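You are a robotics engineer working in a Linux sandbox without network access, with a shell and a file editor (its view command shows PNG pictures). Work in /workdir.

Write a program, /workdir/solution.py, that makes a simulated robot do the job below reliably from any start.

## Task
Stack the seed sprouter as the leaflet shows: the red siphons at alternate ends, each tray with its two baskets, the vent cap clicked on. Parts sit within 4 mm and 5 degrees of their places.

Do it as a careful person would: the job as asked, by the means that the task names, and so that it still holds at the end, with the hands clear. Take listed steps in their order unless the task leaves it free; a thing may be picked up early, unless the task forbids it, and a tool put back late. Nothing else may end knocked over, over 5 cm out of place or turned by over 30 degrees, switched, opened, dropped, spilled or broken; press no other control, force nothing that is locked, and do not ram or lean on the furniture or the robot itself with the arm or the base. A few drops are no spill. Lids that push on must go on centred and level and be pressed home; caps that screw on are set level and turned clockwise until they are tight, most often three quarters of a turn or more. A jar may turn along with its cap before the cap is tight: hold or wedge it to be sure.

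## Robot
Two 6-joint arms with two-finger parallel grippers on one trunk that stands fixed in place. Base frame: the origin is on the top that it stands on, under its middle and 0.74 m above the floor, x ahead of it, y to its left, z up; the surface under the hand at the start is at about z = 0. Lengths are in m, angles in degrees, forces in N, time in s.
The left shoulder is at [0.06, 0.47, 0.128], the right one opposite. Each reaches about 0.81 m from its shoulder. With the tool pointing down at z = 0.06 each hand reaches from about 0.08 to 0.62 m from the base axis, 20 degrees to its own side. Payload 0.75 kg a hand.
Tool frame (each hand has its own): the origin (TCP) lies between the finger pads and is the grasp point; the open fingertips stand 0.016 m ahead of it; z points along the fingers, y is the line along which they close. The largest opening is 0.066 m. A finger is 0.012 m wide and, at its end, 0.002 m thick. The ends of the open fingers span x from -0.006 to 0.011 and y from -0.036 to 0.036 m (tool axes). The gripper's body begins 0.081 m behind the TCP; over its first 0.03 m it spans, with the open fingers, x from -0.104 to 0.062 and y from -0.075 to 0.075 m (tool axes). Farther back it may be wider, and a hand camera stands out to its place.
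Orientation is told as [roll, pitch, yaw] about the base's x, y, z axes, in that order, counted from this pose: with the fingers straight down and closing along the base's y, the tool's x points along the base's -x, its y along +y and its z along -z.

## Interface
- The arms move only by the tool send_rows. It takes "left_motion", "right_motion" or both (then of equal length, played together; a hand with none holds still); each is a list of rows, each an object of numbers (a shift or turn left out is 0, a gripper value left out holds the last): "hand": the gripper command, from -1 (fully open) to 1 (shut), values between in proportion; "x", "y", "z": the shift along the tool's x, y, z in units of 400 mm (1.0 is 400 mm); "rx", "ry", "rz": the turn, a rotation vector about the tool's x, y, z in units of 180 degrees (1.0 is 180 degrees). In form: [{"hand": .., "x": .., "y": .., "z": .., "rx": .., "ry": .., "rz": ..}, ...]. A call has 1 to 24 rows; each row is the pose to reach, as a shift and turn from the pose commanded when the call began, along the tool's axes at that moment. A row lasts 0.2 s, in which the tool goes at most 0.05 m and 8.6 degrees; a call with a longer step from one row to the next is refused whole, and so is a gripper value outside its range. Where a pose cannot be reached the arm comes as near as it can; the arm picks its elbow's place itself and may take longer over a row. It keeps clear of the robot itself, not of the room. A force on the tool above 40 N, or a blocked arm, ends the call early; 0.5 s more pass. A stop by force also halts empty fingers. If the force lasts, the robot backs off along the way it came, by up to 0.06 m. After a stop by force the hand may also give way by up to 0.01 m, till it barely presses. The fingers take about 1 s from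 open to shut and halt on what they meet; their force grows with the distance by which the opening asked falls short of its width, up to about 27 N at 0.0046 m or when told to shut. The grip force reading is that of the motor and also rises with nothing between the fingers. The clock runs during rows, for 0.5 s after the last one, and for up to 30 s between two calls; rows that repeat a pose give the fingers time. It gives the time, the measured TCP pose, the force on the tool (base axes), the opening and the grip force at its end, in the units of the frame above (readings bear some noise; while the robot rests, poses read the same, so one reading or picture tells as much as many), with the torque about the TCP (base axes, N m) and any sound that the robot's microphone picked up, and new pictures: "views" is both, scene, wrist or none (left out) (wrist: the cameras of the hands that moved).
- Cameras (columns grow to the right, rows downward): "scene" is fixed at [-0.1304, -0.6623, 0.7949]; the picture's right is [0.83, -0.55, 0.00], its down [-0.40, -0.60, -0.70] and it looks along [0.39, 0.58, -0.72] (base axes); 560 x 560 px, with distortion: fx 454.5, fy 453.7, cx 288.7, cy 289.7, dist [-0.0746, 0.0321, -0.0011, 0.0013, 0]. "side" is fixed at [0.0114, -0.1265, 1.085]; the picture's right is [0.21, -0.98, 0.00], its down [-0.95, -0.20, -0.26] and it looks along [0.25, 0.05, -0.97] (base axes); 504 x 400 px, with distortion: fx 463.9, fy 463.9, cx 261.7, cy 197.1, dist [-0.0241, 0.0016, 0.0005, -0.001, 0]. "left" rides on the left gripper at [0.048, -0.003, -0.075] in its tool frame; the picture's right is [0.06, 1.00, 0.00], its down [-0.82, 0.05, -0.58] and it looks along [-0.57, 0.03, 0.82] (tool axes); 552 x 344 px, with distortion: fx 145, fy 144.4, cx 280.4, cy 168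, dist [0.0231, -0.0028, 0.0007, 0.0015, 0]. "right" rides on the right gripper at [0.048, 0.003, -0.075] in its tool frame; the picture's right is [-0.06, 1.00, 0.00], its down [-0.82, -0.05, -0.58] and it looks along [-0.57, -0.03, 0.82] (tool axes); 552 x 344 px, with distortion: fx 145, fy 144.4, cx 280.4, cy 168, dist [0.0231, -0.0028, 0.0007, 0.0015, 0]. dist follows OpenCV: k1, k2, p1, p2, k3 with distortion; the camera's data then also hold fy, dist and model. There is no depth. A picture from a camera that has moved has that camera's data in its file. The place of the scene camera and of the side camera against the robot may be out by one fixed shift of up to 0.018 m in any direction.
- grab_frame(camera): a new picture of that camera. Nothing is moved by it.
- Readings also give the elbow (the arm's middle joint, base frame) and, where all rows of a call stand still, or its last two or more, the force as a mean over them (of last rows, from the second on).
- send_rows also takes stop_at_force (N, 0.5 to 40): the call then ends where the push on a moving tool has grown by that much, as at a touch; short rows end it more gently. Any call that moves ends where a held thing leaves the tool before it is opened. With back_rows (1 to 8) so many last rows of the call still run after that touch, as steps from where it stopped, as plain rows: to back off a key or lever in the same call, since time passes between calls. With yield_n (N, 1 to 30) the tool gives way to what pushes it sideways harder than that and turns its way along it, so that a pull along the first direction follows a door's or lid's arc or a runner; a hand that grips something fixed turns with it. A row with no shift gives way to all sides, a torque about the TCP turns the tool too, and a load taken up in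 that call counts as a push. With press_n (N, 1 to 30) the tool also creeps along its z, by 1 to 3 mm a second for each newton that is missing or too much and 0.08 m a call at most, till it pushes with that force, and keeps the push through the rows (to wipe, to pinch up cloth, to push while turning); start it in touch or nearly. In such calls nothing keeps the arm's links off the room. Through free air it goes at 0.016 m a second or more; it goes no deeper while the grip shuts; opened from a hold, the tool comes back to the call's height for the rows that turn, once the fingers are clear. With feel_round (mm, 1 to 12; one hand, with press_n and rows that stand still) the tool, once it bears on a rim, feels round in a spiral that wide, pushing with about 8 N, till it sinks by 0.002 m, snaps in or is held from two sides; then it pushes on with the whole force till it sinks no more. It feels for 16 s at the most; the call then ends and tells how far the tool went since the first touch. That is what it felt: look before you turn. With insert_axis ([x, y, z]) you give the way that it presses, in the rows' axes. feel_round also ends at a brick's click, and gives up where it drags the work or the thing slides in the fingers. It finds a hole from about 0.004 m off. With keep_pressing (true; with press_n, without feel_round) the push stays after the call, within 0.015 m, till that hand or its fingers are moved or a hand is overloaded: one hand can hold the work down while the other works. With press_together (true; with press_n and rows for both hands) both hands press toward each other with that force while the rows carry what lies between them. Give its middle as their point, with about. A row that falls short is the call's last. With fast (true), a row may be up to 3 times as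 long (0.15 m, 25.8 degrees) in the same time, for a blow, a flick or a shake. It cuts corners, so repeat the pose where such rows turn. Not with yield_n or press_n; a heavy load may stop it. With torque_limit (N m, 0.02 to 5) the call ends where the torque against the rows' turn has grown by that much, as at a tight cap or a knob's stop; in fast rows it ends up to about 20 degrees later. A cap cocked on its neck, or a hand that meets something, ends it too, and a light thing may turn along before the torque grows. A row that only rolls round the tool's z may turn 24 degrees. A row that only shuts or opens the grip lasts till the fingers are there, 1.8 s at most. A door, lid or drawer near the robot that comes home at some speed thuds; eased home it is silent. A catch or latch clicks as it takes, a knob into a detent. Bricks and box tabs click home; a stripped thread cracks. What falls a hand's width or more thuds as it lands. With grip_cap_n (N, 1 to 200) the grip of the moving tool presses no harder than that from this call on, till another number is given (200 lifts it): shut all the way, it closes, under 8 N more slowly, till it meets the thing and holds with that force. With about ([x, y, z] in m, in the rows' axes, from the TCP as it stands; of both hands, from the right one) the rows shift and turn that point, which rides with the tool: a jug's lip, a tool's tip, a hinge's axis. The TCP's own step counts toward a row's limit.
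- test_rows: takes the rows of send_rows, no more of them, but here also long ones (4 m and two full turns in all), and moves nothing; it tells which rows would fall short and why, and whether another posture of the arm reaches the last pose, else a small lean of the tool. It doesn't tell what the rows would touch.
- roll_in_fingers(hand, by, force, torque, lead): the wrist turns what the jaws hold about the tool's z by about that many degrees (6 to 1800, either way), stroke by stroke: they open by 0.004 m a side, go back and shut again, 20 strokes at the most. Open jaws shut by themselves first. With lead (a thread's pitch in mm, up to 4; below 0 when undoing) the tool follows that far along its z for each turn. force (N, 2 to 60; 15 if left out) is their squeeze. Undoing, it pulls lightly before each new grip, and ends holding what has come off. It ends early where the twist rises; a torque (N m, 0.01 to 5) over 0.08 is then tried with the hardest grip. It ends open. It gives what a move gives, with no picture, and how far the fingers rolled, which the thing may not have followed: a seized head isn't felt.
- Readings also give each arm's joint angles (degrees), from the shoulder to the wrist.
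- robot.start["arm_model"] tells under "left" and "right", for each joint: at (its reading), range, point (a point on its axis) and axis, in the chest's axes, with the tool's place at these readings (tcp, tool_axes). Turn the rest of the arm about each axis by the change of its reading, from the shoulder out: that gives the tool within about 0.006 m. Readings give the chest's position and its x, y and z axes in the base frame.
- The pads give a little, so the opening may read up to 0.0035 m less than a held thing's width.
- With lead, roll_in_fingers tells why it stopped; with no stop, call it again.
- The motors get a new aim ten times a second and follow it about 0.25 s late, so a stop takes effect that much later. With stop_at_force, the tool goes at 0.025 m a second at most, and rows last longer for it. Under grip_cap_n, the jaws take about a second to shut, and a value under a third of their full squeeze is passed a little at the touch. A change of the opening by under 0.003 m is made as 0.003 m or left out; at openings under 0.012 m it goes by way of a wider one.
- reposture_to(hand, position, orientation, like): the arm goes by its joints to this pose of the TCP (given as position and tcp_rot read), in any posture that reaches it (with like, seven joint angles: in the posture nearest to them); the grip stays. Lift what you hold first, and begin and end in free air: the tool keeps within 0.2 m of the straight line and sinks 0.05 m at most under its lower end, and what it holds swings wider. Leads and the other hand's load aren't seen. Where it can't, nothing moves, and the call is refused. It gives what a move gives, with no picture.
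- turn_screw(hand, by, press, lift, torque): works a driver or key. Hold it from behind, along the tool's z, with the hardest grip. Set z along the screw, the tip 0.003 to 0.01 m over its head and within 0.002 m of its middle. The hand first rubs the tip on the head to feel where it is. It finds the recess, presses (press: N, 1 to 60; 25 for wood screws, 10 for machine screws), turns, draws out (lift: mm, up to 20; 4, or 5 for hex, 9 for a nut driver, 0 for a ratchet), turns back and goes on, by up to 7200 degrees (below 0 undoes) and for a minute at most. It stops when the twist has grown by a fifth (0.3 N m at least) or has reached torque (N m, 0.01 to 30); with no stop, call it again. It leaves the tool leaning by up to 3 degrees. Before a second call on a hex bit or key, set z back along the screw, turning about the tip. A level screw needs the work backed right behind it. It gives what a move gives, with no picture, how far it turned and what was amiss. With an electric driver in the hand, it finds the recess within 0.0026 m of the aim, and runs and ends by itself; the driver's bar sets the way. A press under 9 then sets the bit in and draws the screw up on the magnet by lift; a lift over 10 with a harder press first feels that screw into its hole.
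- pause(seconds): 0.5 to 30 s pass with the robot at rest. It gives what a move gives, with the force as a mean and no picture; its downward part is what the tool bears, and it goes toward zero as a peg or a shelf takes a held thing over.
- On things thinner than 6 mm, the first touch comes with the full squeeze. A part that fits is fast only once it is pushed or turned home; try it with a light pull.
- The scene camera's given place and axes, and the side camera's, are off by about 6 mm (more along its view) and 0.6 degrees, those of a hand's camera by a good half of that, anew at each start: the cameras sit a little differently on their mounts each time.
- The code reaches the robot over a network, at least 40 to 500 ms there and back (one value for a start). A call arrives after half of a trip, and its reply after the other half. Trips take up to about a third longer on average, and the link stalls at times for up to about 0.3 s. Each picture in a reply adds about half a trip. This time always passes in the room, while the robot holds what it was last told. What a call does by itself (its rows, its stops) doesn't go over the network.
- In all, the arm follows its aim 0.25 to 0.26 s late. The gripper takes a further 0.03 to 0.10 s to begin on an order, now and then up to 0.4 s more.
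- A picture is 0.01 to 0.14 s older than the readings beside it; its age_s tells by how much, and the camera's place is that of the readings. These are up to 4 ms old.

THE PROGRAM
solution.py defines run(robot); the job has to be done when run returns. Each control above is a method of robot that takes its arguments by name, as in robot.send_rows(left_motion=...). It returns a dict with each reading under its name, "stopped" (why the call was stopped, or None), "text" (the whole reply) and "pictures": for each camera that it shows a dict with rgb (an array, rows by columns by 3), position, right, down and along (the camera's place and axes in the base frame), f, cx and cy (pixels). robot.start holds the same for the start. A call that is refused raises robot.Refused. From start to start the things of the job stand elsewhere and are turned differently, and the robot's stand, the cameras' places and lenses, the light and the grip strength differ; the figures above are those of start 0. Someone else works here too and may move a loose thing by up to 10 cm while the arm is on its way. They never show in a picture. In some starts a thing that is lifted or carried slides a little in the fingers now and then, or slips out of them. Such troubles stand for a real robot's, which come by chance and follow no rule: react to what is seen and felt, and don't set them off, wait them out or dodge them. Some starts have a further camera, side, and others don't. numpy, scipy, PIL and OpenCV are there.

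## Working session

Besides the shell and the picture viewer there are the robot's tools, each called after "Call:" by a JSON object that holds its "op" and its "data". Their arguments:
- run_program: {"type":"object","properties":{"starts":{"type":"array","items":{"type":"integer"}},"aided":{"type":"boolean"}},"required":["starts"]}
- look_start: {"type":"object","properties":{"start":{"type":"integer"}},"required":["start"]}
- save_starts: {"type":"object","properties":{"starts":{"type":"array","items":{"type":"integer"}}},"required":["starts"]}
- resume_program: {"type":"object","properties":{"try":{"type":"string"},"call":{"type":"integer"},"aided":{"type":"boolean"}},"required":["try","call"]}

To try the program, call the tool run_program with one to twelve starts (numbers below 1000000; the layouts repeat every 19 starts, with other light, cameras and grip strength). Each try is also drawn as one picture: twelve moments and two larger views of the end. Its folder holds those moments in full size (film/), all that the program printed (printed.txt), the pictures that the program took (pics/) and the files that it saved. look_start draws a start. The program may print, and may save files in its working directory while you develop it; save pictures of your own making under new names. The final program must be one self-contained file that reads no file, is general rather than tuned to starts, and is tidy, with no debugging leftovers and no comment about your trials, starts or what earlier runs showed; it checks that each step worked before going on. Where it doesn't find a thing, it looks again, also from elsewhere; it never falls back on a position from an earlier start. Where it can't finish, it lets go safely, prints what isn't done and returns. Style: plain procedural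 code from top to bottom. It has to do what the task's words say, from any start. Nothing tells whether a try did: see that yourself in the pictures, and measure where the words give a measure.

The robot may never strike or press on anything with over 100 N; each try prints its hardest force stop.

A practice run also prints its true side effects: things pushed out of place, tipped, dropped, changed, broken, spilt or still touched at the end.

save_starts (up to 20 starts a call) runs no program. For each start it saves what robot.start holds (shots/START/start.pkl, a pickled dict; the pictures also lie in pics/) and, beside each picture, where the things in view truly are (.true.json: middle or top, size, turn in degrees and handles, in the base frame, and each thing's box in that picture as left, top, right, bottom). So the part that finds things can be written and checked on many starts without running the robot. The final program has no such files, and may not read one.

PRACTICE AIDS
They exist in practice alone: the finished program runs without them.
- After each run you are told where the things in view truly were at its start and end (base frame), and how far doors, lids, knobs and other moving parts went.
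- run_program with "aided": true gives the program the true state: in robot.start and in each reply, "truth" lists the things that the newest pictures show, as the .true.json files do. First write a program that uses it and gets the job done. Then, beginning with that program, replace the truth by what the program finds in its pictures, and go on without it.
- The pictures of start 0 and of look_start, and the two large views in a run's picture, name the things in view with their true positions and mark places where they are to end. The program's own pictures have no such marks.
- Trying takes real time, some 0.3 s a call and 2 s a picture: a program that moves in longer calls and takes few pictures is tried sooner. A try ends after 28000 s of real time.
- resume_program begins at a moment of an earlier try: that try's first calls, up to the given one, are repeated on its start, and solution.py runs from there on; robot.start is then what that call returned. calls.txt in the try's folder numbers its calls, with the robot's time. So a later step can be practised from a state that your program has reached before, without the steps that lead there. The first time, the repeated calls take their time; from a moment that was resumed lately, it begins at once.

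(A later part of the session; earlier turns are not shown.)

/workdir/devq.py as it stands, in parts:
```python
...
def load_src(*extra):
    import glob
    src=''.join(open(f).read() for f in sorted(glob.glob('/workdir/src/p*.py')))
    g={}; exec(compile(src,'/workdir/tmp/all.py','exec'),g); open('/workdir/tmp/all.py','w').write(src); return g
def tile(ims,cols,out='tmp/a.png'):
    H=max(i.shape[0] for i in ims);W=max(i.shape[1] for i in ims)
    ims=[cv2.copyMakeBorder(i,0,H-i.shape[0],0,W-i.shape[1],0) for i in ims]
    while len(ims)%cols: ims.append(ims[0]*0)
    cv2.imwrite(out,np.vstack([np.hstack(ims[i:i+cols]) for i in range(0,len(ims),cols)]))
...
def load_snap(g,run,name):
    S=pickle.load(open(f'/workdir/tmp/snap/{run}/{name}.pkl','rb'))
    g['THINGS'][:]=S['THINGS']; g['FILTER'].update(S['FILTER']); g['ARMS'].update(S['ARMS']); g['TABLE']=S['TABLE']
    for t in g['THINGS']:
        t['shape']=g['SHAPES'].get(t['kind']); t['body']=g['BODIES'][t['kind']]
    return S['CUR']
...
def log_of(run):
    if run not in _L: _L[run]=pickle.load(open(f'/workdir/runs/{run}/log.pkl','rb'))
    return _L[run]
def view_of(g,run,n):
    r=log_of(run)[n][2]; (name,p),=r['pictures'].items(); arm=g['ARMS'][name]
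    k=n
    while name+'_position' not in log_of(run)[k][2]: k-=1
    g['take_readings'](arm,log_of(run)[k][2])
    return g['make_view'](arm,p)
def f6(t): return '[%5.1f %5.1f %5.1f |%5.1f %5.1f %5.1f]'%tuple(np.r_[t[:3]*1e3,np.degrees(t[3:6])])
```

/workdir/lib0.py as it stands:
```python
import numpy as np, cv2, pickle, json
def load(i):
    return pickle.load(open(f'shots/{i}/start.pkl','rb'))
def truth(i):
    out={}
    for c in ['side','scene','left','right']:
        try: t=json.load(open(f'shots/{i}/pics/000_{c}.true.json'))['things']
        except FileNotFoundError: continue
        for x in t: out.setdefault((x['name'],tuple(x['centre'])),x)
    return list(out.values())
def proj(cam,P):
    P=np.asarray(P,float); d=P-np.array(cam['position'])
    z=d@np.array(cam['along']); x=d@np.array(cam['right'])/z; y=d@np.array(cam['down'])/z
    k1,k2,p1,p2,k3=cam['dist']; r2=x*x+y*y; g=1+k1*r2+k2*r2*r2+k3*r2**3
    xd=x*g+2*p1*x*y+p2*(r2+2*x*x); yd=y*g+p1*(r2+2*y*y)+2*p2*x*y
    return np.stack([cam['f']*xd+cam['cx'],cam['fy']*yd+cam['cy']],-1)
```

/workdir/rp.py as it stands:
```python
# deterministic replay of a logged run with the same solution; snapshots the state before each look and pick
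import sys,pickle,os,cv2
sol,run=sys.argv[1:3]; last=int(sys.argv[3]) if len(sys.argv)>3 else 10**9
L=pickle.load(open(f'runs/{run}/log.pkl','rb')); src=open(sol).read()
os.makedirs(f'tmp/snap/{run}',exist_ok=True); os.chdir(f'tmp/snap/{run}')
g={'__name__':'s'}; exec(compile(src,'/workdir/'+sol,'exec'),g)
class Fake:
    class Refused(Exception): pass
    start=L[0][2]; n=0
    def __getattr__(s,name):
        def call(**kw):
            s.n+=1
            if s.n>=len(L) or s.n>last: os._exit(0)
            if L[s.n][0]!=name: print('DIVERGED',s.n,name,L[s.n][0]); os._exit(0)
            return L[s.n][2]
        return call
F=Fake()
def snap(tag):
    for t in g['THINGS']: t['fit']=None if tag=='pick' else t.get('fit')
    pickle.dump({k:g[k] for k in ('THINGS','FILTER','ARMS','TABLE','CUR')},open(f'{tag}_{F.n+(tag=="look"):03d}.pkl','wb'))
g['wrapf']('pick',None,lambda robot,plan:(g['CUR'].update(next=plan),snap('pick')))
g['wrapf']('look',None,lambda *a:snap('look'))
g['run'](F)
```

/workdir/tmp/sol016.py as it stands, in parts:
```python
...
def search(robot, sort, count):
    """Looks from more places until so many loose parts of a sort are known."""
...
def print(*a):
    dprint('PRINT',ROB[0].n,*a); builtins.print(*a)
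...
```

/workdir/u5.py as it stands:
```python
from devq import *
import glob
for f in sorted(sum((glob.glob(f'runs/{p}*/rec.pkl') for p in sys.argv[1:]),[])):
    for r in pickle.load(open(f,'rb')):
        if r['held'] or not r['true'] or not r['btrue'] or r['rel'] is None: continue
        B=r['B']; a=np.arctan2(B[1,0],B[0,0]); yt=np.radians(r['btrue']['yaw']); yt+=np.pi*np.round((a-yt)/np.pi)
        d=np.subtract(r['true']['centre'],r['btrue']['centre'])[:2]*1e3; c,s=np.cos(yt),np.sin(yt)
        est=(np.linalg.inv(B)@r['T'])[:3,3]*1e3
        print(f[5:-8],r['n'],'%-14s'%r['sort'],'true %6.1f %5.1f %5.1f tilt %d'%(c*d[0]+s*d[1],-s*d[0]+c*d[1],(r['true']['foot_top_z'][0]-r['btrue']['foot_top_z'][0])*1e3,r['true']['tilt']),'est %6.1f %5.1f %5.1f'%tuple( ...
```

```bash
cd /workdir && export OMP_NUM_THREADS=1 && cat > v5.py <<'E'
# true offset of each part from its seat, in the axes of the hand that placed it
from devq import *
import glob
g=load_src(); R={}
for f in sorted(sum((glob.glob(f'runs/{p}*/rec.pkl') for p in sys.argv[1:]),[])):
    run=f[5:-8]; L=log_of(run); REC=pickle.load(open(f,'rb'))
    for k,r in enumerate(REC):
        if r['held'] or not r['true'] or not r['btrue'] or r['rel'] is None or not REC[k-1]['held']: continue
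        if r['true']['tilt']>1: continue
        B=r['B']; a=np.arctan2(B[1,0],B[0,0]); yt=np.radians(r['btrue']['yaw']); yt+=np.pi*np.round((a-yt)/np.pi)
        d=(np.subtract(r['true']['centre'],r['btrue']['centre'])[:2]-r['seat'][0,3]*np.array([np.cos(yt),np.sin(yt)]))*1e3
        (name,p),=L[r['n']][2]['pictures'].items(); right=np.array(p['right'][:2]); right/=np.linalg.norm(right); ahead=np.array([-right[1],right[0]])
        h=REC[k-1]; e=((h['T']-h['B']@h['seat'])[:2,3])*1e3
        kind=r['sort'].split()[-1]
        R.setdefault((kind,name),[]).append((d@ahead,-d@right,d[0],d[1],e@ahead,-e@right))
    _L=None
    import devq; devq._L.clear()
for k in sorted(R):
    x=np.array(R[k]); print('%-22s'%(k,),len(x),'true ahead,left',x[:,:2].mean(0),'sd',x[:,:2].std(0),'world',x[:,2:4].mean(0),'est while held',x[:,4:].mean(0),x[:,4:].std(0))
E
python v5.py 015 016; python u5.py 016 | grep -E "tray|lid" | cut -c1-120
```

```text
('basket', 'left')     39 true ahead,left [ 0.3  -0.27] sd [1.   1.03] world [ 0.57 -0.36] est while held [-0.22 -0.27] [1.1  0.87]
('basket', 'right')    33 true ahead,left [0.09 0.08] sd [0.94 1.01] world [0.1  0.27] est while held [0.14 0.06] [1.09 0.94]
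('cap', 'left')        3 true ahead,left [0. 0.] sd [0. 0.] world [0. 0.] est while held [1.37 0.4 ] [0.77 0.49]
('cap', 'right')       9 true ahead,left [0. 0.] sd [0. 0.] world [0. 0.] est while held [ 0.38 -0.18] [1.32 0.83]
('lid', 'left')        5 true ahead,left [ 0.53 -0.21] sd [0.52 0.45] world [ 0.4 -0.4] est while held [-0.53 -0.81] [0.46 0.82]
('lid', 'right')       12 true ahead,left [ 0.12 -0.01] sd [0.45 0.73] world [0.25 0.17] est while held [-0.6   0.08] [1.3  0.81]
('siphon', 'left')     17 true ahead,left [-0.21 -0.23] sd [0.47 0.45] world [ 0.23 -0.04] est while held [-0.36 -0.1 ] [0.51 0.5 ]
('siphon', 'right')    19 true ahead,left [0.16 0.03] sd [0.56 0.55] world [ 0.08 -0.05] est while held [-0.25 -0.07] [0.91 0.58]
('tray', 'left')       24 true ahead,left [-0.04 -0.05] sd [0.59 0.56] world [-0.04  0.21] est while held [ 0.08 -0.18] [0.44 0.52]
('tray', 'right')      13 true ahead,left [-0.1   0.15] sd [0.61 0.54] world [ 0.08 -0.  ] est while held [-0.1  -0.21] [1.04 0.96]
016_start10 70 tray           true    0.0   0.0  47.0 tilt 0 est    0.3   1.2  45.4 [  0.3   1.2  -1.6 |  0.5   0.7   0.
016_start10 207 tray           true    0.0   0.0  41.0 tilt 0 est   -0.0  -0.2  40.2 [  0.0   0.2  -0.8 |  0.2   0.2   0
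016_start10 315 tray           true    0.0  -0.0  41.0 tilt 0 est   -0.5   1.0  40.6 [  0.5  -1.0  -0.4 | -0.1   0.2   0
016_start10 504 lid            true    0.1   1.0  41.0 tilt 0 est   -1.3   1.5  41.2 [  1.3  -1.5   0.2 | -0.0  -0.4   0
016_start2 66 tray           true    0.0   0.0  47.0 tilt 0 est    0.1   0.2  45.5 [  0.1   0.2  -1.5 |  0.3   0.0  -0.3
016_start2 186 tray           true    0.0   0.0  41.0 tilt 0 est    0.5  -0.6  40.9 [ -0.5   0.6  -0.1 |  0.0  -0.1  -0.
016_start2 308 tray           true    0.0  -0.0  41.0 tilt 0 est   -0.8  -0.6  40.6 [  0.8   0.6  -0.4 | -0.2  -0.3  -0.
016_start2 444 lid            true    0.0   0.0  41.0 tilt 0 est   -0.8  -0.4  41.7 [ -0.8  -0.4   0.7 | -0.1  -0.0   0.
016_start3 68 tray           true   -1.0  -0.1  47.0 tilt 0 est    0.0  -0.1  46.4 [  0.0  -0.1  -0.6 |  0.1   0.1   0.1
016_start3 178 tray           true   -0.0   0.0  41.0 tilt 0 est   -0.2   0.3  41.3 [  0.2  -0.3   0.3 | -0.2   0.2  -0.
016_start3 298 tray           true   -0.1   1.0  41.0 tilt 0 est   -1.4   0.5  41.1 [  1.4  -0.5   0.1 |  0.1   0.6   0.
016_start3 445 lid            true   -1.1   0.9  41.0 tilt 0 est   -0.5  -0.0  41.6 [ -0.5  -0.0   0.6 |  0.4  -0.3  -0.
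016_start4 64 tray           true   -1.1  -0.9  47.0 tilt 0 est   -0.2  -0.5  45.9 [ -0.2  -0.5  -1.1 |  0.3   1.1  -0.1
016_start4 194 tray           true   -1.0   0.1  41.0 tilt 0 est   -0.6   0.1  40.1 [  0.6  -0.1  -0.9 | -0.1  -0.4   0.
016_start4 352 tray           true    0.0  -0.0  41.0 tilt 0 est   -1.1   0.6  40.4 [  1.1  -0.6  -0.6 |  0.1   0.2  -0.
016_start4 491 lid            true    0.1   1.0  41.0 tilt 0 est   -0.4  -0.8  41.5 [ -0.4  -0.8   0.5 | -0.1  -0.3   0.
016_start6 92 tray           true   -0.2  -1.0  47.0 tilt 0 est    0.1  -0.1  46.3 [  0.1  -0.1  -0.7 | -0.1   0.2   0.4
016_start6 226 tray           true    1.0  -0.2  41.0 tilt 0 est    1.0  -1.2  40.4 [ -1.0   1.2  -0.6 |  0.0  -0.0  -0.
016_start6 379 tray           true   -0.2  -1.0  41.0 tilt 0 est   -0.2  -0.6  40.1 [  0.2   0.6  -0.9 | -0.3   0.2   0.
016_start6 561 lid            true    1.0  -0.2  41.0 tilt 0 est   -0.8  -1.2  41.1 [ -0.8  -1.2   0.1 | -0.2   0.2  -0.
016_start7 78 tray           true   -1.0  -0.2  47.0 tilt 0 est   -0.5  -0.3  46.4 [ -0.5  -0.3  -0.6 |  0.1   0.3   0.1
016_start7 212 tray           true    1.0   0.2  41.0 tilt 0 est    0.3   0.6  42.4 [ -0.3  -0.6   1.4 | -0.2   3.7   0.
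016_start7 237 tray           true   -0.0   0.0  41.0 tilt 0 est    0.8  -1.0  40.8 [ -0.8   1.0  -0.2 | -0.4   0.0  -0.
016_start7 372 tray           true    0.2  -1.0  41.0 tilt 0 est   -0.1  -1.2  41.0 [  0.1   1.2   0.0 |  0.2   0.3   0.
016_start7 528 lid            true   -0.0   0.0  41.0 tilt 0 est   -1.5  -0.2  41.5 [  1.5   0.2   0.5 | -0.2   0.3   0.
016_start8 68 tray           true    0.0   0.0  47.0 tilt 0 est    0.4   0.2  45.9 [  0.4   0.2  -1.1 |  0.2   0.3  -0.0
016_start8 234 tray           true    0.0   0.0  41.0 tilt 0 est   -0.1  -0.7  40.5 [  0.1   0.7  -0.5 |  0.0   0.0  -0.
016_start8 385 tray           true    0.0  -0.0  41.0 tilt 0 est    0.4  -0.2  41.0 [ -0.4   0.2   0.0 |  0.1   0.3  -0.
016_start8 500 lid            true   -1.0   0.0  41.0 tilt 0 est    1.0  -0.3  41.6 [  1.0  -0.3   0.6 |  0.2  -0.5   0.
016_start9 63 tray           true   -0.9  -1.1  47.0 tilt 0 est   -0.2  -0.7  46.5 [ -0.2  -0.7  -0.5 |  0.0  -0.0  -0.1
016_start9 215 tray           true   -0.0   0.0  41.0 tilt 0 est    0.4  -0.0  41.0 [ -0.4   0.0   0.0 |  0.1   0.1  -0.
016_start9 378 tray           true    1.1  -0.9  41.0 tilt 0 est    1.2  -0.1  40.9 [ -1.2   0.1  -0.1 | -0.0  -0.5  -0.
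016_start9 576 lid            true   -0.0   0.0  41.0 tilt 0 est    2.2  -1.0  41.8 [  2.2  -1.0   0.8 | -0.3   0.3  -0.
```

```bash
cd /workdir && cat > v6.py <<'E'
# prints the episodes that match a pattern, compactly
import sys,glob,re
for f in sorted(sum((glob.glob(f'runs/{p}*/dbg.txt') for p in sys.argv[2:]),[])):
    for ep in re.split(r'\n(?=PICK)',open(f).read())[1:]:
        if re.search(sys.argv[1],ep):
            print(f[5:-8],ep.split('\n')[0])
            for l in ep.split('\n')[1:]:
                if 'settle' in l: l='   settle '+l.split()[1]+l[l.index('->'):]
                l=re.sub(r' d\[.*?\]','',l); l=re.sub(r' +',' ',l).replace('thing ','').replace('base ','').replace('[ ','[')
                if not l.startswith(' step') or float(re.search(r'lag (\S+)',l)[1])>2.5: print(l[:175])
E
python v6.py 'DONE.*False|does not reach' 016
```

```text
016_start10 PICK purple basket [0.362, -0.377, 0.0] right 0 -24 cost 8.5 call 315 t 488.4
 look 320 0.95/0.67 - TRUE [0.353, -0.389] yaw -84.0 tilt 0 z [0.0, 0.03]
 look 322 1.00/0.67 - TRUE [0.353, -0.389] yaw -84.0 tilt 0 z [0.0, 0.03]
 settle 1-> [-0.1 -1.3 0.8 | -0.0 0.0 -0.0]
 grip 20.9
 look 326 0.98/0.60 - TRUE [0.354, -0.389] yaw -84.0 tilt 0 z [0.0, 0.03]
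 look 328 0.98/0.59 - TRUE [0.356, -0.387] yaw -84.0 tilt 0 z [0.06, 0.091]
 PLACE on tray call 328
 look 332 0.73/0.59 0.53/0.14 rel[0.3 0.0 54.1 | 0.3 2.5 0.1] SLID[-0.3 0.3 -6.0 | 0.5 2.8 -0.2] TRUE [0.266, 0.089] yaw 96.0 tilt 1 z [0.191, 0.222]
 LOWER nudge [0. 0. 0.]
 look 334 0.83/0.59 0.77/0.39 rel[6.8 -3.2 37.1 | -0.5 -0.2 0.1] TRUE [0.263, 0.085] yaw 96.0 tilt 4 z [0.172, 0.207]
PRINT 334 the right arm does not reach; trying again
 PLACE on table call 336
 look 338 0.89/0.58 - rel[0.6 -0.5 59.9 | -0.0 -0.7 0.1] TRUE [0.095, 0.172] yaw 96.0 tilt 4 z [0.059, 0.094]
 LOWER nudge [0. 0. 0.]
 look 340 0.98/0.59 - rel[0.8 -0.1 2.1 | 0.2 -0.9 -0.1] TRUE [0.095, 0.171] yaw 96.0 tilt 4 z [0.001, 0.035]
 settle 6-> [-0.0 -0.6 0.8 | -0.1 0.2 0.1]
 dip 347 rel[-0.3 0.0 -0.2 | 0.3 0.2 -0.1] lag 3.8 F [-0.3, -10.9, 2.6]
 look 348 1.00/0.59 - rel[-0.4 0.1 -0.1 | 0.4 0.0 -0.2] TRUE [0.095, 0.172] yaw 96.0 tilt 2 z [0.0, 0.032]
 DONE purple basket False
016_start6 PICK orange basket [0.482, -0.064, 0.0] right 90 -8 cost 0.5 call 42 t 79.5
 look 46 0.84/0.72 - TRUE [0.481, -0.077] yaw 0.0 tilt 0 z [0.0, 0.03]
 look 48 0.89/0.67 - TRUE [0.481, -0.077] yaw 0.0 tilt 0 z [0.0, 0.03]
 settle 1-> [0.2 0.7 4.2 | 0.2 -0.4 0.2]
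 settle 1-> [-0.7 0.0 2.0 | 0.0 0.0 0.1]
 grip 6.7
 look 53 0.72/0.56 - TRUE [0.484, -0.077] yaw 0.0 tilt 0 z [0.0, 0.03]
 look 55 0.84/0.54 - TRUE [0.484, -0.077] yaw 0.0 tilt 0 z [0.06, 0.09]
 PLACE on table call 55
 look 57 1.00/0.54 - rel[0.6 0.3 59.5 | -0.3 -0.3 0.2] TRUE [0.456, -0.434] yaw 91.0 tilt 1 z [0.058, 0.089]
 LOWER nudge [0. 0. 0.]
 look 59 1.00/0.54 - rel[-0.9 0.9 4.8 | 0.2 0.1 0.2] TRUE [0.455, -0.435] yaw 91.0 tilt 1 z [0.003, 0.035]
 settle 2-> [0.3 0.1 1.2 | -0.1 -0.2 -0.1]
 dip 62 rel[0.1 -1.2 1.3 | -0.5 -0.1 0.1] lag 5.3 F [-6.7, 0.6, 8.2]
 look 63 1.00/0.55 - rel[0.1 -1.1 1.4 | -0.6 -0.1 0.1] TRUE [0.457, -0.435] yaw 91.0 tilt 0 z [0.0, 0.031]
 DONE orange basket False
016_start7 PICK tray [0.182, -0.273, 0.0] right -90 0 cost 0.1 call 182 t 344.1
 look 186 1.00/0.70 - TRUE [0.178, -0.27] yaw 65.0 tilt 0 z [0.0, 0.046]
 look 188 0.96/0.64 - TRUE [0.178, -0.27] yaw 65.0 tilt 0 z [0.0, 0.046]
 settle 2-> [-0.1 -0.6 -0.0 | -0.2 0.1 -0.0]
 grip 5.1
 look 193 0.95/0.44 - TRUE [0.178, -0.269] yaw 66.0 tilt 0 z [0.0, 0.046]
 look 195 0.72/0.32 - SLID[0.5 -5.4 -5.1 | -7.5 -0.2 0.1] TRUE [0.178, -0.268] yaw 65.0 tilt 0 z [0.059, 0.106]
 PLACE on tray call 195
 look 198 0.52/0.24 1.00/0.40 rel[0.6 -29.5 56.0 | -0.1 0.0 -0.1] TRUE [0.374, -0.028] yaw 78.0 tilt 7 z [0.143, 0.201]
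 LOWER nudge [0. 0. 0.]
 look 200 0.98/0.43 - rel[-1.3 5.0 16.2 | 7.4 0.4 0.1] SLID[-0.3 4.6 5.0 | 7.4 0.2 0.2] TRUE [0.344, -0.023] yaw 78.0 tilt 8 z [0.099, 0.157]
 settle 7-> [-0.1 0.3 -1.2 | 0.1 0.2 -0.1]
 dip 208 rel[-0.5 -0.3 -0.7 | 0.0 0.7 0.2] lag 3.6 F [-8.4, -10.7, 1.4]
 look 209 0.93/0.27 - rel[-0.6 -0.3 -0.4 | 0.0 0.3 0.2] SLID[-0.0 0.1 0.3 | -0.0 -0.4 0.1] TRUE [0.346, -0.023] yaw 78.0 tilt 0 z [0.088, 0.134]
 look 212 0.97/0.27 - rel[-0.3 -0.6 1.4 | -0.2 3.7 0.3] TRUE [0.346, -0.023] yaw 78.0 tilt 0 z [0.088, 0.134]
 DONE tray False
```

```bash
cd /workdir && export OMP_NUM_THREADS=1 && python - <<'E'
from devq import *
tile([cv2.imread(f'runs/016_start7/ov_{n}.jpg')[:480,150:950] for n in (193,195,198,200,209,212)],2)
E
(python rp.py tmp/sol016.py 016_start7 240 > /dev/null 2>&1 &)
```

```text
(no output)
```

View /workdir/tmp/a.png

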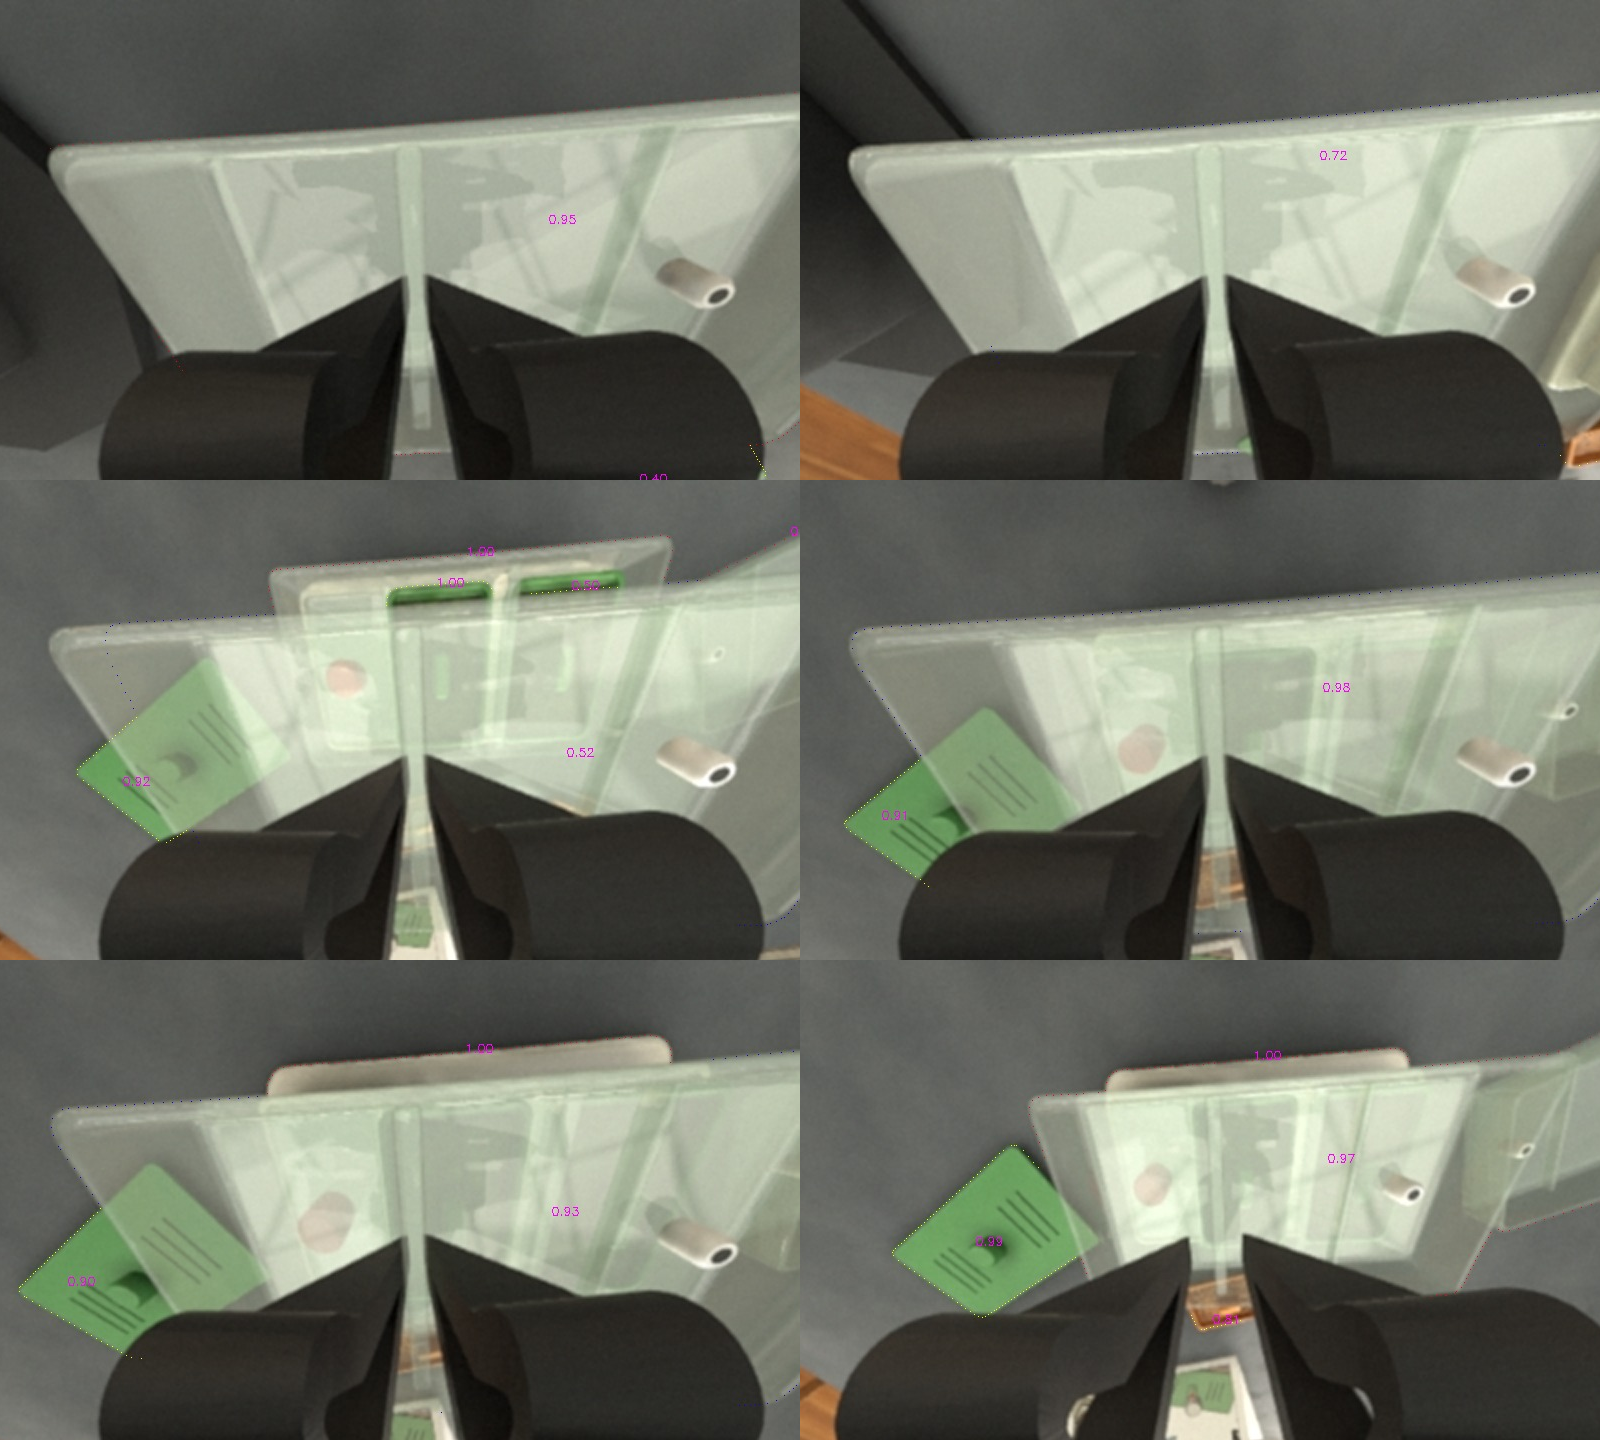

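```bash
cd /workdir && export OMP_NUM_THREADS=1 && rm -rf tmp/snap/014_* && sleep 60; (ls runs | grep ^016 | xargs -P2 -I{} python rp.py tmp/sol016.py {} > tmp/rp.txt 2>&1); grep -c . tmp/rp.txt; grep DIVERGED tmp/rp.txt; for d in tmp/snap/016*; do ls $d/look* | wc -l; done
```

```text
Still running in the background as job /tmp/bash_jobs.1000/e21bfb86b883 (pid 5616).
```

```bash
cd /workdir && export OMP_NUM_THREADS=1 && cat /tmp/bash_jobs.1000/e21bfb86b883/stdout; cat > v7.py <<'E'
# steady against loose fits of held things
from devq import *
import glob,devq
g=load_src(); globals().update({k:g[k] for k in ('MM','DEG','inv','norm')})
def good(f): return f["clear"] & (abs(f["motion"] @ f["shift"] - f["goal"]) < 0.9)
for run in sys.argv[1:]:
  devq._L.clear(); REC={r['n']:r for r in pickle.load(open(f'runs/{run}/rec.pkl','rb'))}
  for f in sorted(glob.glob(f'tmp/snap/{run}/look_*.pkl')):
    n=int(f[-7:-4]); C=load_snap(g,run,'look_%03d'%n); v=view_of(g,run,n); th=v['arm']['held']
    if not th: continue
    g['loosen_node'](th,g['spread'](.1,.1,.1,.1)); A=g['fit_outlines'](v,[th])[0]
    g['loosen_grip'](v['arm'],3,5); B=g['fit_outlines'](v,[th])[0]
    if not A or not B: print(run,n,th['sort'],'NOFIT'); continue
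    A,B=A[0],B[0]; moved=(B["motion"][:, :6] @ B["shift"][:6])[B["clear"]]; rms=np.sqrt(np.mean(moved**2))
    if rms>1.3 or A['support']<0.6 or good(B).mean()-good(A).mean()>0.1:
        print(run[4:],n,'%-7s'%th['kind'],'n %3d'%len(B['goal']),'sup %.2f %.2f'%(A['support'],B['support']),'good %.2f %.2f'%(good(A).mean(),good(B).mean()),'rms %.1f'%rms,f6(A['shift']),f6(B['shift']),'tt',REC[n]['true'] and REC[n]['true']['tilt'],'z %.0f'%(REC[n]['rel'][2]*1e3) if REC[n]['rel'] is not None else '')
E
(python v7.py 016_start2 016_start3 016_start4 016_start6 > tmp/o1.txt & python v7.py 016_start7 016_start8 016_start9 016_start10 > tmp/o2.txt; wait); cat tmp/o1.txt tmp/o2.txt | sed 's/  */ /g'
```

```text
14
142
123
128
125
150
133
143
152
start2 63 tray n 50 sup 0.88 0.74 good 0.94 0.92 rms 1.4 [ -0.0 -0.1 0.1 | 0.0 -0.1 -0.1] [ 0.0 0.3 0.1 | 0.1 -0.1 -0.5] tt 1 z -1
start2 124 basket n 73 sup 0.84 0.83 good 0.92 0.93 rms 1.5 [ 0.0 -0.6 -0.2 | 0.6 0.0 -0.1] [ 0.3 -0.1 0.7 | 1.6 0.2 -0.3] tt 1 z 3
start2 175 tray n 201 sup 0.76 0.66 good 0.94 0.87 rms 2.1 [ 0.0 0.4 -0.9 | 0.1 0.1 0.1] [ 0.2 0.9 -0.6 | 0.2 0.5 0.5] tt 0 
start2 233 basket n 122 sup 0.55 0.93 good 0.79 0.92 rms 3.2 [ 0.0 0.1 0.0 | 0.1 -0.2 -0.1] [ -0.5 1.5 -2.8 | 1.9 0.3 -0.2] tt 1 
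start3 113 basket n 124 sup 0.62 0.82 good 0.85 0.86 rms 3.5 [ 1.1 0.7 -0.3 | 0.0 0.2 -0.5] [ 2.3 0.5 -3.2 | 1.9 -1.1 -0.1] tt 1 
start3 115 basket n 93 sup 0.72 0.59 good 0.84 0.78 rms 2.6 [ -0.1 -0.3 1.2 | -0.8 0.8 0.0] [ -0.2 0.4 4.1 | 0.7 -1.3 -2.5] tt 2 z 60
start3 117 basket n 84 sup 0.60 0.57 good 0.82 0.79 rms 2.0 [ -0.1 -0.1 0.5 | -0.2 0.6 -0.1] [ 0.2 1.0 3.8 | 2.0 -2.0 -2.5] tt 1 z 38
start3 127 basket n 108 sup 0.26 0.36 good 0.63 0.66 rms 0.9 [ -0.2 -0.2 0.1 | -0.3 -0.0 0.1] [ -0.3 -0.1 1.2 | -0.7 -0.2 -0.3] tt 0 z -0
start3 233 basket n 72 sup 0.30 0.84 good 0.59 0.92 rms 3.4 [ 0.1 0.7 0.9 | 0.7 -0.1 0.3] [ -0.2 1.9 2.1 | -4.4 0.2 -0.2] tt 0 z 60
start3 246 basket n 96 sup 0.84 0.87 good 0.82 0.93 rms 1.8 [ 0.7 -0.7 -0.0 | 1.7 -0.1 0.4] [ 0.8 -1.2 -1.9 | -0.8 -0.6 0.3] tt 0 z -1
start3 295 tray n 79 sup 0.81 0.81 good 0.84 0.84 rms 1.6 [ 0.1 0.0 0.1 | -0.1 -0.8 -0.0] [ 0.3 0.2 0.2 | -0.2 -0.7 0.2] tt 1 z -0
start3 371 basket n 63 sup 0.74 0.95 good 0.76 0.98 rms 2.3 [ -0.1 -0.4 0.9 | -0.4 -0.2 -0.1] [ 0.0 -3.1 -0.0 | -8.2 -0.3 0.0] tt 7 z 34
start4 61 tray n 124 sup 0.98 0.98 good 0.93 0.94 rms 1.7 [ -0.2 0.1 -0.3 | 0.2 0.6 -0.2] [ -0.3 0.1 -0.3 | 0.2 0.5 -0.2] tt 1 z 0
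start4 80 basket n 96 sup 0.85 0.86 good 0.84 0.91 rms 1.5 [ -0.1 -0.8 -0.2 | 0.7 -0.1 -0.0] [ -0.2 -1.2 0.5 | -0.8 0.1 -0.1] tt 1 z 60
start4 110 basket n 117 sup 0.62 0.88 good 0.79 0.89 rms 2.3 [ 0.1 0.7 -0.2 | -0.0 -0.0 -0.2] [ -0.6 1.7 -2.6 | 3.8 1.2 -1.1] tt 1 
start4 123 basket n 89 sup 0.54 0.52 good 0.68 0.72 rms 0.5 [ -0.0 0.0 -0.1 | 0.0 -0.2 -0.0] [ 0.1 -0.4 0.3 | -1.8 -0.2 0.4] tt 3 z 0
start4 184 tray n 98 sup 0.86 0.93 good 0.88 0.95 rms 4.2 [ 0.4 0.1 -0.5 | 0.1 -0.8 -0.0] [ 1.1 -0.0 1.0 | -0.1 -2.1 0.0] tt 2 z 2
start4 186 tray n 105 sup 0.94 0.94 good 0.96 0.96 rms 2.1 [ -0.3 0.1 -0.6 | 0.0 1.0 0.1] [ -0.4 0.1 -0.7 | 0.0 1.0 0.1] tt 0 z 15
start4 214 basket n 120 sup 0.94 0.88 good 0.99 0.97 rms 1.6 [ 0.6 0.3 0.9 | 0.1 -0.5 0.2] [ 1.8 -0.3 -0.4 | -0.0 -2.8 0.4] tt 1 z 61
start4 235 basket n 122 sup 0.79 0.93 good 0.88 0.98 rms 0.9 [ -0.1 0.3 -0.2 | 0.1 0.4 -0.0] [ -0.6 0.9 0.4 | 1.1 2.1 0.3] tt 2 z 0
start4 256 basket n 63 sup 0.61 0.81 good 0.82 0.92 rms 2.3 [ 0.5 0.4 0.3 | -0.5 0.1 0.3] [ 0.8 -1.0 -0.1 | 1.9 -0.8 0.2] tt 2 z 59
start4 417 basket n 63 sup 0.80 0.83 good 0.92 0.94 rms 1.4 [ 0.2 0.7 -0.5 | -0.1 0.1 -0.0] [ 0.5 0.6 -0.3 | -0.6 -0.4 -0.0] tt 0 z 59
start4 475 lid n 206 sup 0.77 0.99 good 0.88 1.00 rms 1.2 [ 0.3 0.2 -0.0 | -0.2 0.1 0.0] [ 0.3 -0.8 0.2 | 0.1 0.2 -0.1] tt 0 z 55
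start4 477 lid n 209 sup 0.72 0.99 good 0.85 1.00 rms 1.3 [ -0.2 -0.3 0.2 | -0.2 -0.3 0.4] [ 0.2 -0.9 0.1 | 0.3 0.2 -0.1] tt 0 z 11
start6 215 tray n 92 sup 0.99 0.98 good 0.98 0.98 rms 2.6 [ -0.2 0.1 -0.4 | 0.1 1.0 0.0] [ -0.4 0.1 -0.5 | 0.1 0.9 0.0] tt 1 z 3
start6 243 basket n 94 sup 0.18 0.88 good 0.63 0.94 rms 2.1 [ 0.3 0.2 0.1 | -0.6 0.1 0.0] [ 0.5 -1.6 0.6 | -1.1 -0.3 0.3] tt 2 z 60
start6 311 basket n 115 sup 0.67 0.80 good 0.80 0.90 rms 2.0 [ 0.1 0.3 0.9 | -0.2 -0.2 0.1] [ 1.8 -0.5 -1.0 | 0.7 -2.0 1.4] tt 1 z 59
start6 451 basket n 64 sup 0.83 1.00 good 0.82 1.00 rms 1.8 [ 0.6 0.0 -0.9 | 0.3 0.3 0.1] [ 0.2 -0.1 -4.3 | 0.5 0.4 -0.1] tt 1 z 52
start6 463 basket n 88 sup 0.94 1.00 good 0.99 1.00 rms 1.9 [ -1.3 0.2 -0.8 | 2.0 0.2 -0.1] [ -1.7 0.4 -1.4 | 2.8 1.8 0.2] tt 1 z 7
start6 465 basket n 67 sup 0.85 0.84 good 0.89 0.94 rms 1.4 [ 0.6 0.9 0.2 | 1.3 -0.9 -0.7] [ 1.3 0.8 1.3 | -1.0 -2.3 -0.9] tt 0 z 48
start6 497 basket n 86 sup 0.86 0.87 good 0.92 0.93 rms 1.5 [ -0.1 0.7 -1.0 | 0.2 -0.2 -0.1] [ 0.0 1.1 -1.2 | 1.5 -0.2 -0.3] tt 0 z -1
start6 550 lid n 220 sup 0.66 0.69 good 0.91 0.91 rms 2.1 [ 0.4 -0.3 0.2 | 0.1 -1.3 0.1] [ 0.5 -0.4 0.2 | 0.2 -1.2 0.2] tt 2 z 3
start7 62 tray n 172 sup 0.73 0.74 good 0.92 0.94 rms 2.8 [ -0.9 0.3 -0.6 | -0.0 1.1 0.5] [ -1.2 0.3 -0.5 | -0.1 1.1 0.5] tt 0 
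start7 75 tray n 56 sup 0.92 0.49 good 0.91 0.80 rms 2.5 [ -0.1 0.0 -0.4 | 0.1 0.8 0.2] [ -0.6 0.7 -0.3 | 0.3 0.6 0.6] tt 0 z 1
start7 109 basket n 129 sup 0.51 0.50 good 0.71 0.71 rms 0.3 [ 0.2 0.1 -0.0 | 0.4 0.1 0.2] [ 0.1 0.1 -0.1 | 0.4 0.2 0.3] tt 1 z 1
start7 124 basket n 117 sup 0.55 0.95 good 0.71 0.94 rms 3.9 [ -0.1 0.4 -0.1 | 0.8 0.0 -0.3] [ -0.6 2.4 -1.9 | 1.3 1.1 -0.4] tt 0 
start7 135 basket n 82 sup 0.22 0.57 good 0.52 0.74 rms 3.7 [ -0.1 -0.5 -0.1 | -0.2 -0.5 -0.1] [ 0.1 -1.7 1.0 | 2.1 0.0 -0.5] tt 1 z 18
start7 150 basket n 117 sup 0.22 0.73 good 0.44 0.90 rms 4.3 [ 0.6 -0.7 -1.0 | -0.4 0.2 -0.0] [ -0.3 0.2 -6.6 | 0.2 0.3 0.0] tt 0 z -1
start7 195 tray n 99 sup 0.81 0.72 good 0.96 0.95 rms 3.9 [ 0.2 -0.2 -0.4 | -0.0 -0.0 0.1] [ 0.6 -5.5 -5.3 | -7.5 -0.3 0.1] tt 0 
start7 198 tray n 78 sup 0.52 0.54 good 0.79 0.77 rms 6.9 [ 2.8 3.7 2.5 | 6.9 -0.5 -0.7] [ 1.0 5.2 1.8 | 7.4 -2.3 -0.1] tt 7 z 56
start7 200 tray n 139 sup 0.51 0.98 good 0.84 0.96 rms 10.0 [ 2.2 4.2 4.0 | 6.7 0.6 0.2] [ -0.4 4.7 5.2 | 7.5 0.3 0.2] tt 8 z 16
start7 209 tray n 87 sup 0.93 0.93 good 0.92 0.92 rms 1.4 [ -0.1 0.1 0.3 | -0.0 -0.5 0.1] [ -0.0 0.1 0.3 | -0.0 -0.5 0.1] tt 0 z -0
start7 225 tray n 119 sup 0.93 0.93 good 0.96 0.96 rms 1.8 [ -0.1 0.3 -0.6 | 0.3 0.4 -0.0] [ -0.2 0.4 -0.7 | 0.3 0.3 -0.0] tt 1 
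start7 234 tray n 77 sup 0.91 0.91 good 0.94 0.94 rms 1.6 [ 0.1 -0.1 0.3 | -0.2 -0.8 0.1] [ 0.2 -0.1 0.3 | -0.2 -0.8 0.0] tt 0 z -0
start7 257 basket n 91 sup 0.72 0.84 good 0.89 0.90 rms 1.4 [ -0.0 0.4 0.6 | -0.8 -0.0 -0.0] [ -0.0 -0.9 -0.9 | 1.0 -0.2 -0.1] tt 1 z 60
start7 306 basket n 115 sup 0.29 0.56 good 0.55 0.80 rms 1.8 [ -0.1 -0.2 -0.2 | 0.2 -0.1 -0.0] [ -0.8 -0.6 1.8 | -1.0 1.3 0.3] tt 0 z 1
start7 444 basket n 68 sup 0.73 0.75 good 0.80 0.90 rms 2.4 [ 0.4 0.2 -2.0 | 0.5 0.5 0.2] [ 0.3 -0.2 -5.3 | -0.3 0.1 0.3] tt 0 z 54
start8 65 tray n 78 sup 0.93 0.50 good 0.91 0.83 rms 2.1 [ 0.1 -0.0 -0.1 | -0.1 0.2 0.0] [ 0.0 0.7 -0.1 | -0.2 0.2 0.6] tt 0 z 0
start8 85 basket n 91 sup 0.18 0.90 good 0.69 0.95 rms 1.8 [ 0.1 -0.3 0.2 | 1.2 0.0 -0.1] [ 0.2 1.3 -0.3 | 0.2 -0.2 -0.2] tt 0 z 57
start8 119 basket n 67 sup 0.47 0.80 good 0.67 0.90 rms 3.1 [ -0.2 0.4 -1.0 | 0.1 -0.3 0.4] [ -0.1 -1.0 -4.0 | 2.2 0.3 0.5] tt 0 z 54
start8 142 basket n 88 sup 0.86 0.85 good 0.91 0.91 rms 1.4 [ 0.8 0.5 -0.6 | 0.2 0.1 -0.2] [ 1.1 0.7 -1.6 | 1.0 -0.8 -0.0] tt 2 z 5
start8 213 tray n 77 sup 0.87 0.79 good 0.90 0.82 rms 1.3 [ 0.0 0.0 -0.4 | -0.1 0.4 -0.2] [ 0.2 -0.0 0.4 | -0.2 -0.5 -0.1] tt 0 z 59
start8 215 tray n 97 sup 0.81 0.82 good 0.84 0.89 rms 3.3 [ -0.1 0.0 -0.8 | 0.1 1.0 -0.1] [ 0.1 -0.3 -0.8 | -0.2 1.1 0.0] tt 1 z 10
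start8 219 tray n 112 sup 0.89 0.90 good 0.91 0.94 rms 2.3 [ 0.2 0.8 -0.1 | 2.0 0.1 -0.1] [ 0.1 1.1 0.1 | 2.5 0.1 -0.1] tt 3 z 2
start8 257 basket n 128 sup 0.57 0.61 good 0.84 0.84 rms 1.2 [ -0.5 -0.2 0.1 | 0.2 -0.4 -0.1] [ -0.8 -0.1 -0.2 | -0.2 -0.9 0.1] tt 0 
start8 259 basket n 129 sup 0.80 0.94 good 0.85 0.88 rms 2.4 [ -0.2 -0.4 0.5 | 0.1 -0.0 0.6] [ 1.1 -1.4 2.1 | -0.5 -0.3 1.0] tt 0 z 59
start8 312 basket n 106 sup 0.97 0.93 good 0.96 0.97 rms 1.4 [ 1.1 0.0 0.4 | 0.1 -0.3 -0.2] [ -0.2 0.0 -0.6 | 0.3 4.1 -0.2] tt 0 
start8 317 basket n 86 sup 0.69 0.88 good 0.86 0.97 rms 1.5 [ 0.1 0.0 0.0 | -0.3 -0.1 0.1] [ 1.4 -1.1 -1.5 | -1.1 -3.5 0.1] tt 5 z 42
start8 372 tray n 215 sup 0.46 0.52 good 0.77 0.69 rms 4.9 [ -0.6 0.7 -1.2 | -0.0 1.0 -0.2] [ -1.1 1.7 -1.6 | 0.1 0.6 -0.9] tt 0 
start8 375 tray n 120 sup 0.99 0.99 good 0.95 0.95 rms 3.4 [ -0.4 0.5 -1.4 | 0.1 1.2 -0.2] [ -0.6 0.6 -1.5 | 0.1 1.1 -0.2] tt 1 z 61
start8 403 basket n 103 sup 0.77 0.89 good 0.92 0.97 rms 1.4 [ -0.0 0.3 -0.0 | 0.1 0.8 0.1] [ 0.7 -0.7 -2.3 | -0.6 -1.3 0.2] tt 2 z 42
start8 435 basket n 69 sup 0.31 0.83 good 0.60 0.87 rms 2.4 [ 0.6 -0.2 -0.9 | 0.3 0.4 -0.1] [ 1.0 0.7 -2.2 | -2.2 -0.7 0.0] tt 0 z 57
start8 446 basket n 70 sup 0.79 0.84 good 0.79 0.93 rms 1.3 [ -0.0 -0.8 -0.2 | -0.1 0.1 0.1] [ -0.1 -1.1 -1.3 | -1.9 -0.1 0.4] tt 0 z 2
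start8 487 lid n 240 sup 0.69 0.98 good 0.81 0.99 rms 1.1 [ -0.3 -0.1 0.4 | -0.2 -0.6 0.4] [ 0.1 -0.9 0.2 | 0.4 -0.1 -0.1] tt 0 z 53
start9 90 basket n 132 sup 0.30 0.29 good 0.61 0.61 rms 0.3 [ 0.2 -0.0 0.1 | -0.3 -0.1 -0.0] [ 0.4 -0.0 0.1 | -0.3 -0.6 -0.2] tt 1 z 1
start9 265 basket n 73 sup 0.74 0.83 good 0.85 0.92 rms 1.3 [ -0.2 0.0 -0.0 | -0.1 -0.1 -0.0] [ 0.6 0.1 -1.7 | 5.6 -1.5 0.7] tt 2 z 58
start9 449 basket n 65 sup 0.71 0.87 good 0.85 0.95 rms 1.1 [ 0.0 -0.1 0.2 | 0.3 0.0 -0.0] [ 0.3 0.4 0.4 | -1.8 -0.3 0.1] tt 0 z 42
start9 564 lid n 210 sup 0.97 0.95 good 0.99 0.98 rms 1.4 [ -0.0 0.5 0.2 | 1.2 0.4 -0.5] [ -0.1 0.5 -0.0 | 1.5 0.5 -0.6] tt 2 z 4
start9 573 lid n 207 sup 0.90 0.89 good 0.97 0.97 rms 1.3 [ -0.2 0.0 0.3 | -0.0 0.8 -0.1] [ -0.3 0.0 0.1 | 0.0 0.9 -0.2] tt 0 z 1
start10 197 tray n 83 sup 0.27 0.91 good 0.39 0.86 rms 4.2 [ -0.3 0.1 0.8 | 0.2 -0.2 0.0] [ -0.5 -0.2 -0.7 | -0.2 1.5 -0.1] tt 2 z 2
start10 204 tray n 79 sup 0.90 0.90 good 0.87 0.87 rms 1.9 [ 0.3 -0.0 0.3 | 0.0 -0.6 0.0] [ 0.6 -0.0 0.3 | -0.0 -0.4 0.0] tt 0 z -0
start10 254 basket n 64 sup 0.82 0.82 good 0.92 0.92 rms 1.9 [ 0.1 -1.0 -0.7 | 0.4 0.1 0.1] [ 0.4 -0.8 -0.0 | 1.3 -0.2 -0.1] tt 1 z 59
start10 264 basket n 71 sup 0.84 0.87 good 0.94 0.94 rms 1.3 [ -0.1 0.9 0.0 | 0.4 -0.3 0.1] [ -0.1 1.0 -0.6 | 1.2 -0.3 0.1] tt 0 z 1
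start10 281 siphon n 26 sup 0.73 0.93 good 0.80 0.96 rms 1.7 [ -0.6 -0.2 0.1 | 0.2 -0.0 -0.0] [ -0.8 -0.1 1.0 | 2.1 -1.0 0.1] tt 1 z 62
start10 301 tray n 147 sup 0.87 0.81 good 0.89 0.88 rms 3.4 [ 0.4 0.0 -1.7 | 0.1 -1.0 -0.2] [ 0.1 0.1 -2.1 | 0.3 -1.2 -0.2] tt 0 
start10 303 tray n 76 sup 0.98 0.97 good 0.99 0.97 rms 2.5 [ 0.0 -0.2 -0.8 | -0.5 1.1 0.2] [ -0.3 -0.2 -1.0 | -0.5 0.9 0.2] tt 1 z 56
start10 332 basket n 93 sup 0.34 0.73 good 0.57 0.90 rms 2.5 [ 0.5 -0.3 -1.9 | -0.0 0.2 -0.0] [ -0.3 0.3 -6.2 | 0.5 2.9 -0.2] tt 1 z 54
start10 366 basket n 94 sup 0.50 0.92 good 0.57 0.94 rms 2.0 [ -0.5 -0.0 -0.8 | 0.4 -0.2 -0.3] [ 0.1 0.1 -4.5 | 0.4 -0.3 -0.5] tt 1 z 56
start10 397 basket n 71 sup 0.46 0.89 good 0.71 0.94 rms 1.4 [ 0.2 -0.1 0.1 | 0.5 0.3 0.0] [ 0.3 0.8 -0.8 | -1.0 -0.2 -0.1] tt 0 z 58
start10 408 basket n 72 sup 0.59 0.70 good 0.85 0.92 rms 1.8 [ -0.2 -0.4 -0.3 | -0.6 -0.1 -0.2] [ -0.2 -1.3 -0.5 | 1.1 0.3 -0.2] tt 1 z 0
start10 479 lid n 173 sup 0.88 0.91 good 0.94 0.98 rms 1.9 [ -0.3 0.3 0.2 | 0.3 1.2 0.4] [ -0.3 0.3 0.0 | 0.9 1.6 0.5] tt 2 z 4
start10 487 lid n 178 sup 0.90 0.89 good 0.96 0.98 rms 1.8 [ -0.3 0.3 0.2 | 0.3 1.2 0.5] [ -0.4 0.3 -0.0 | 0.7 1.4 0.6] tt 2 z 4
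start10 494 lid n 179 sup 0.92 0.93 good 0.94 0.98 rms 1.6 [ -0.3 0.2 0.2 | 0.3 0.9 0.4] [ -0.3 0.2 -0.1 | 0.8 1.3 0.4] tt 2 z 4
```

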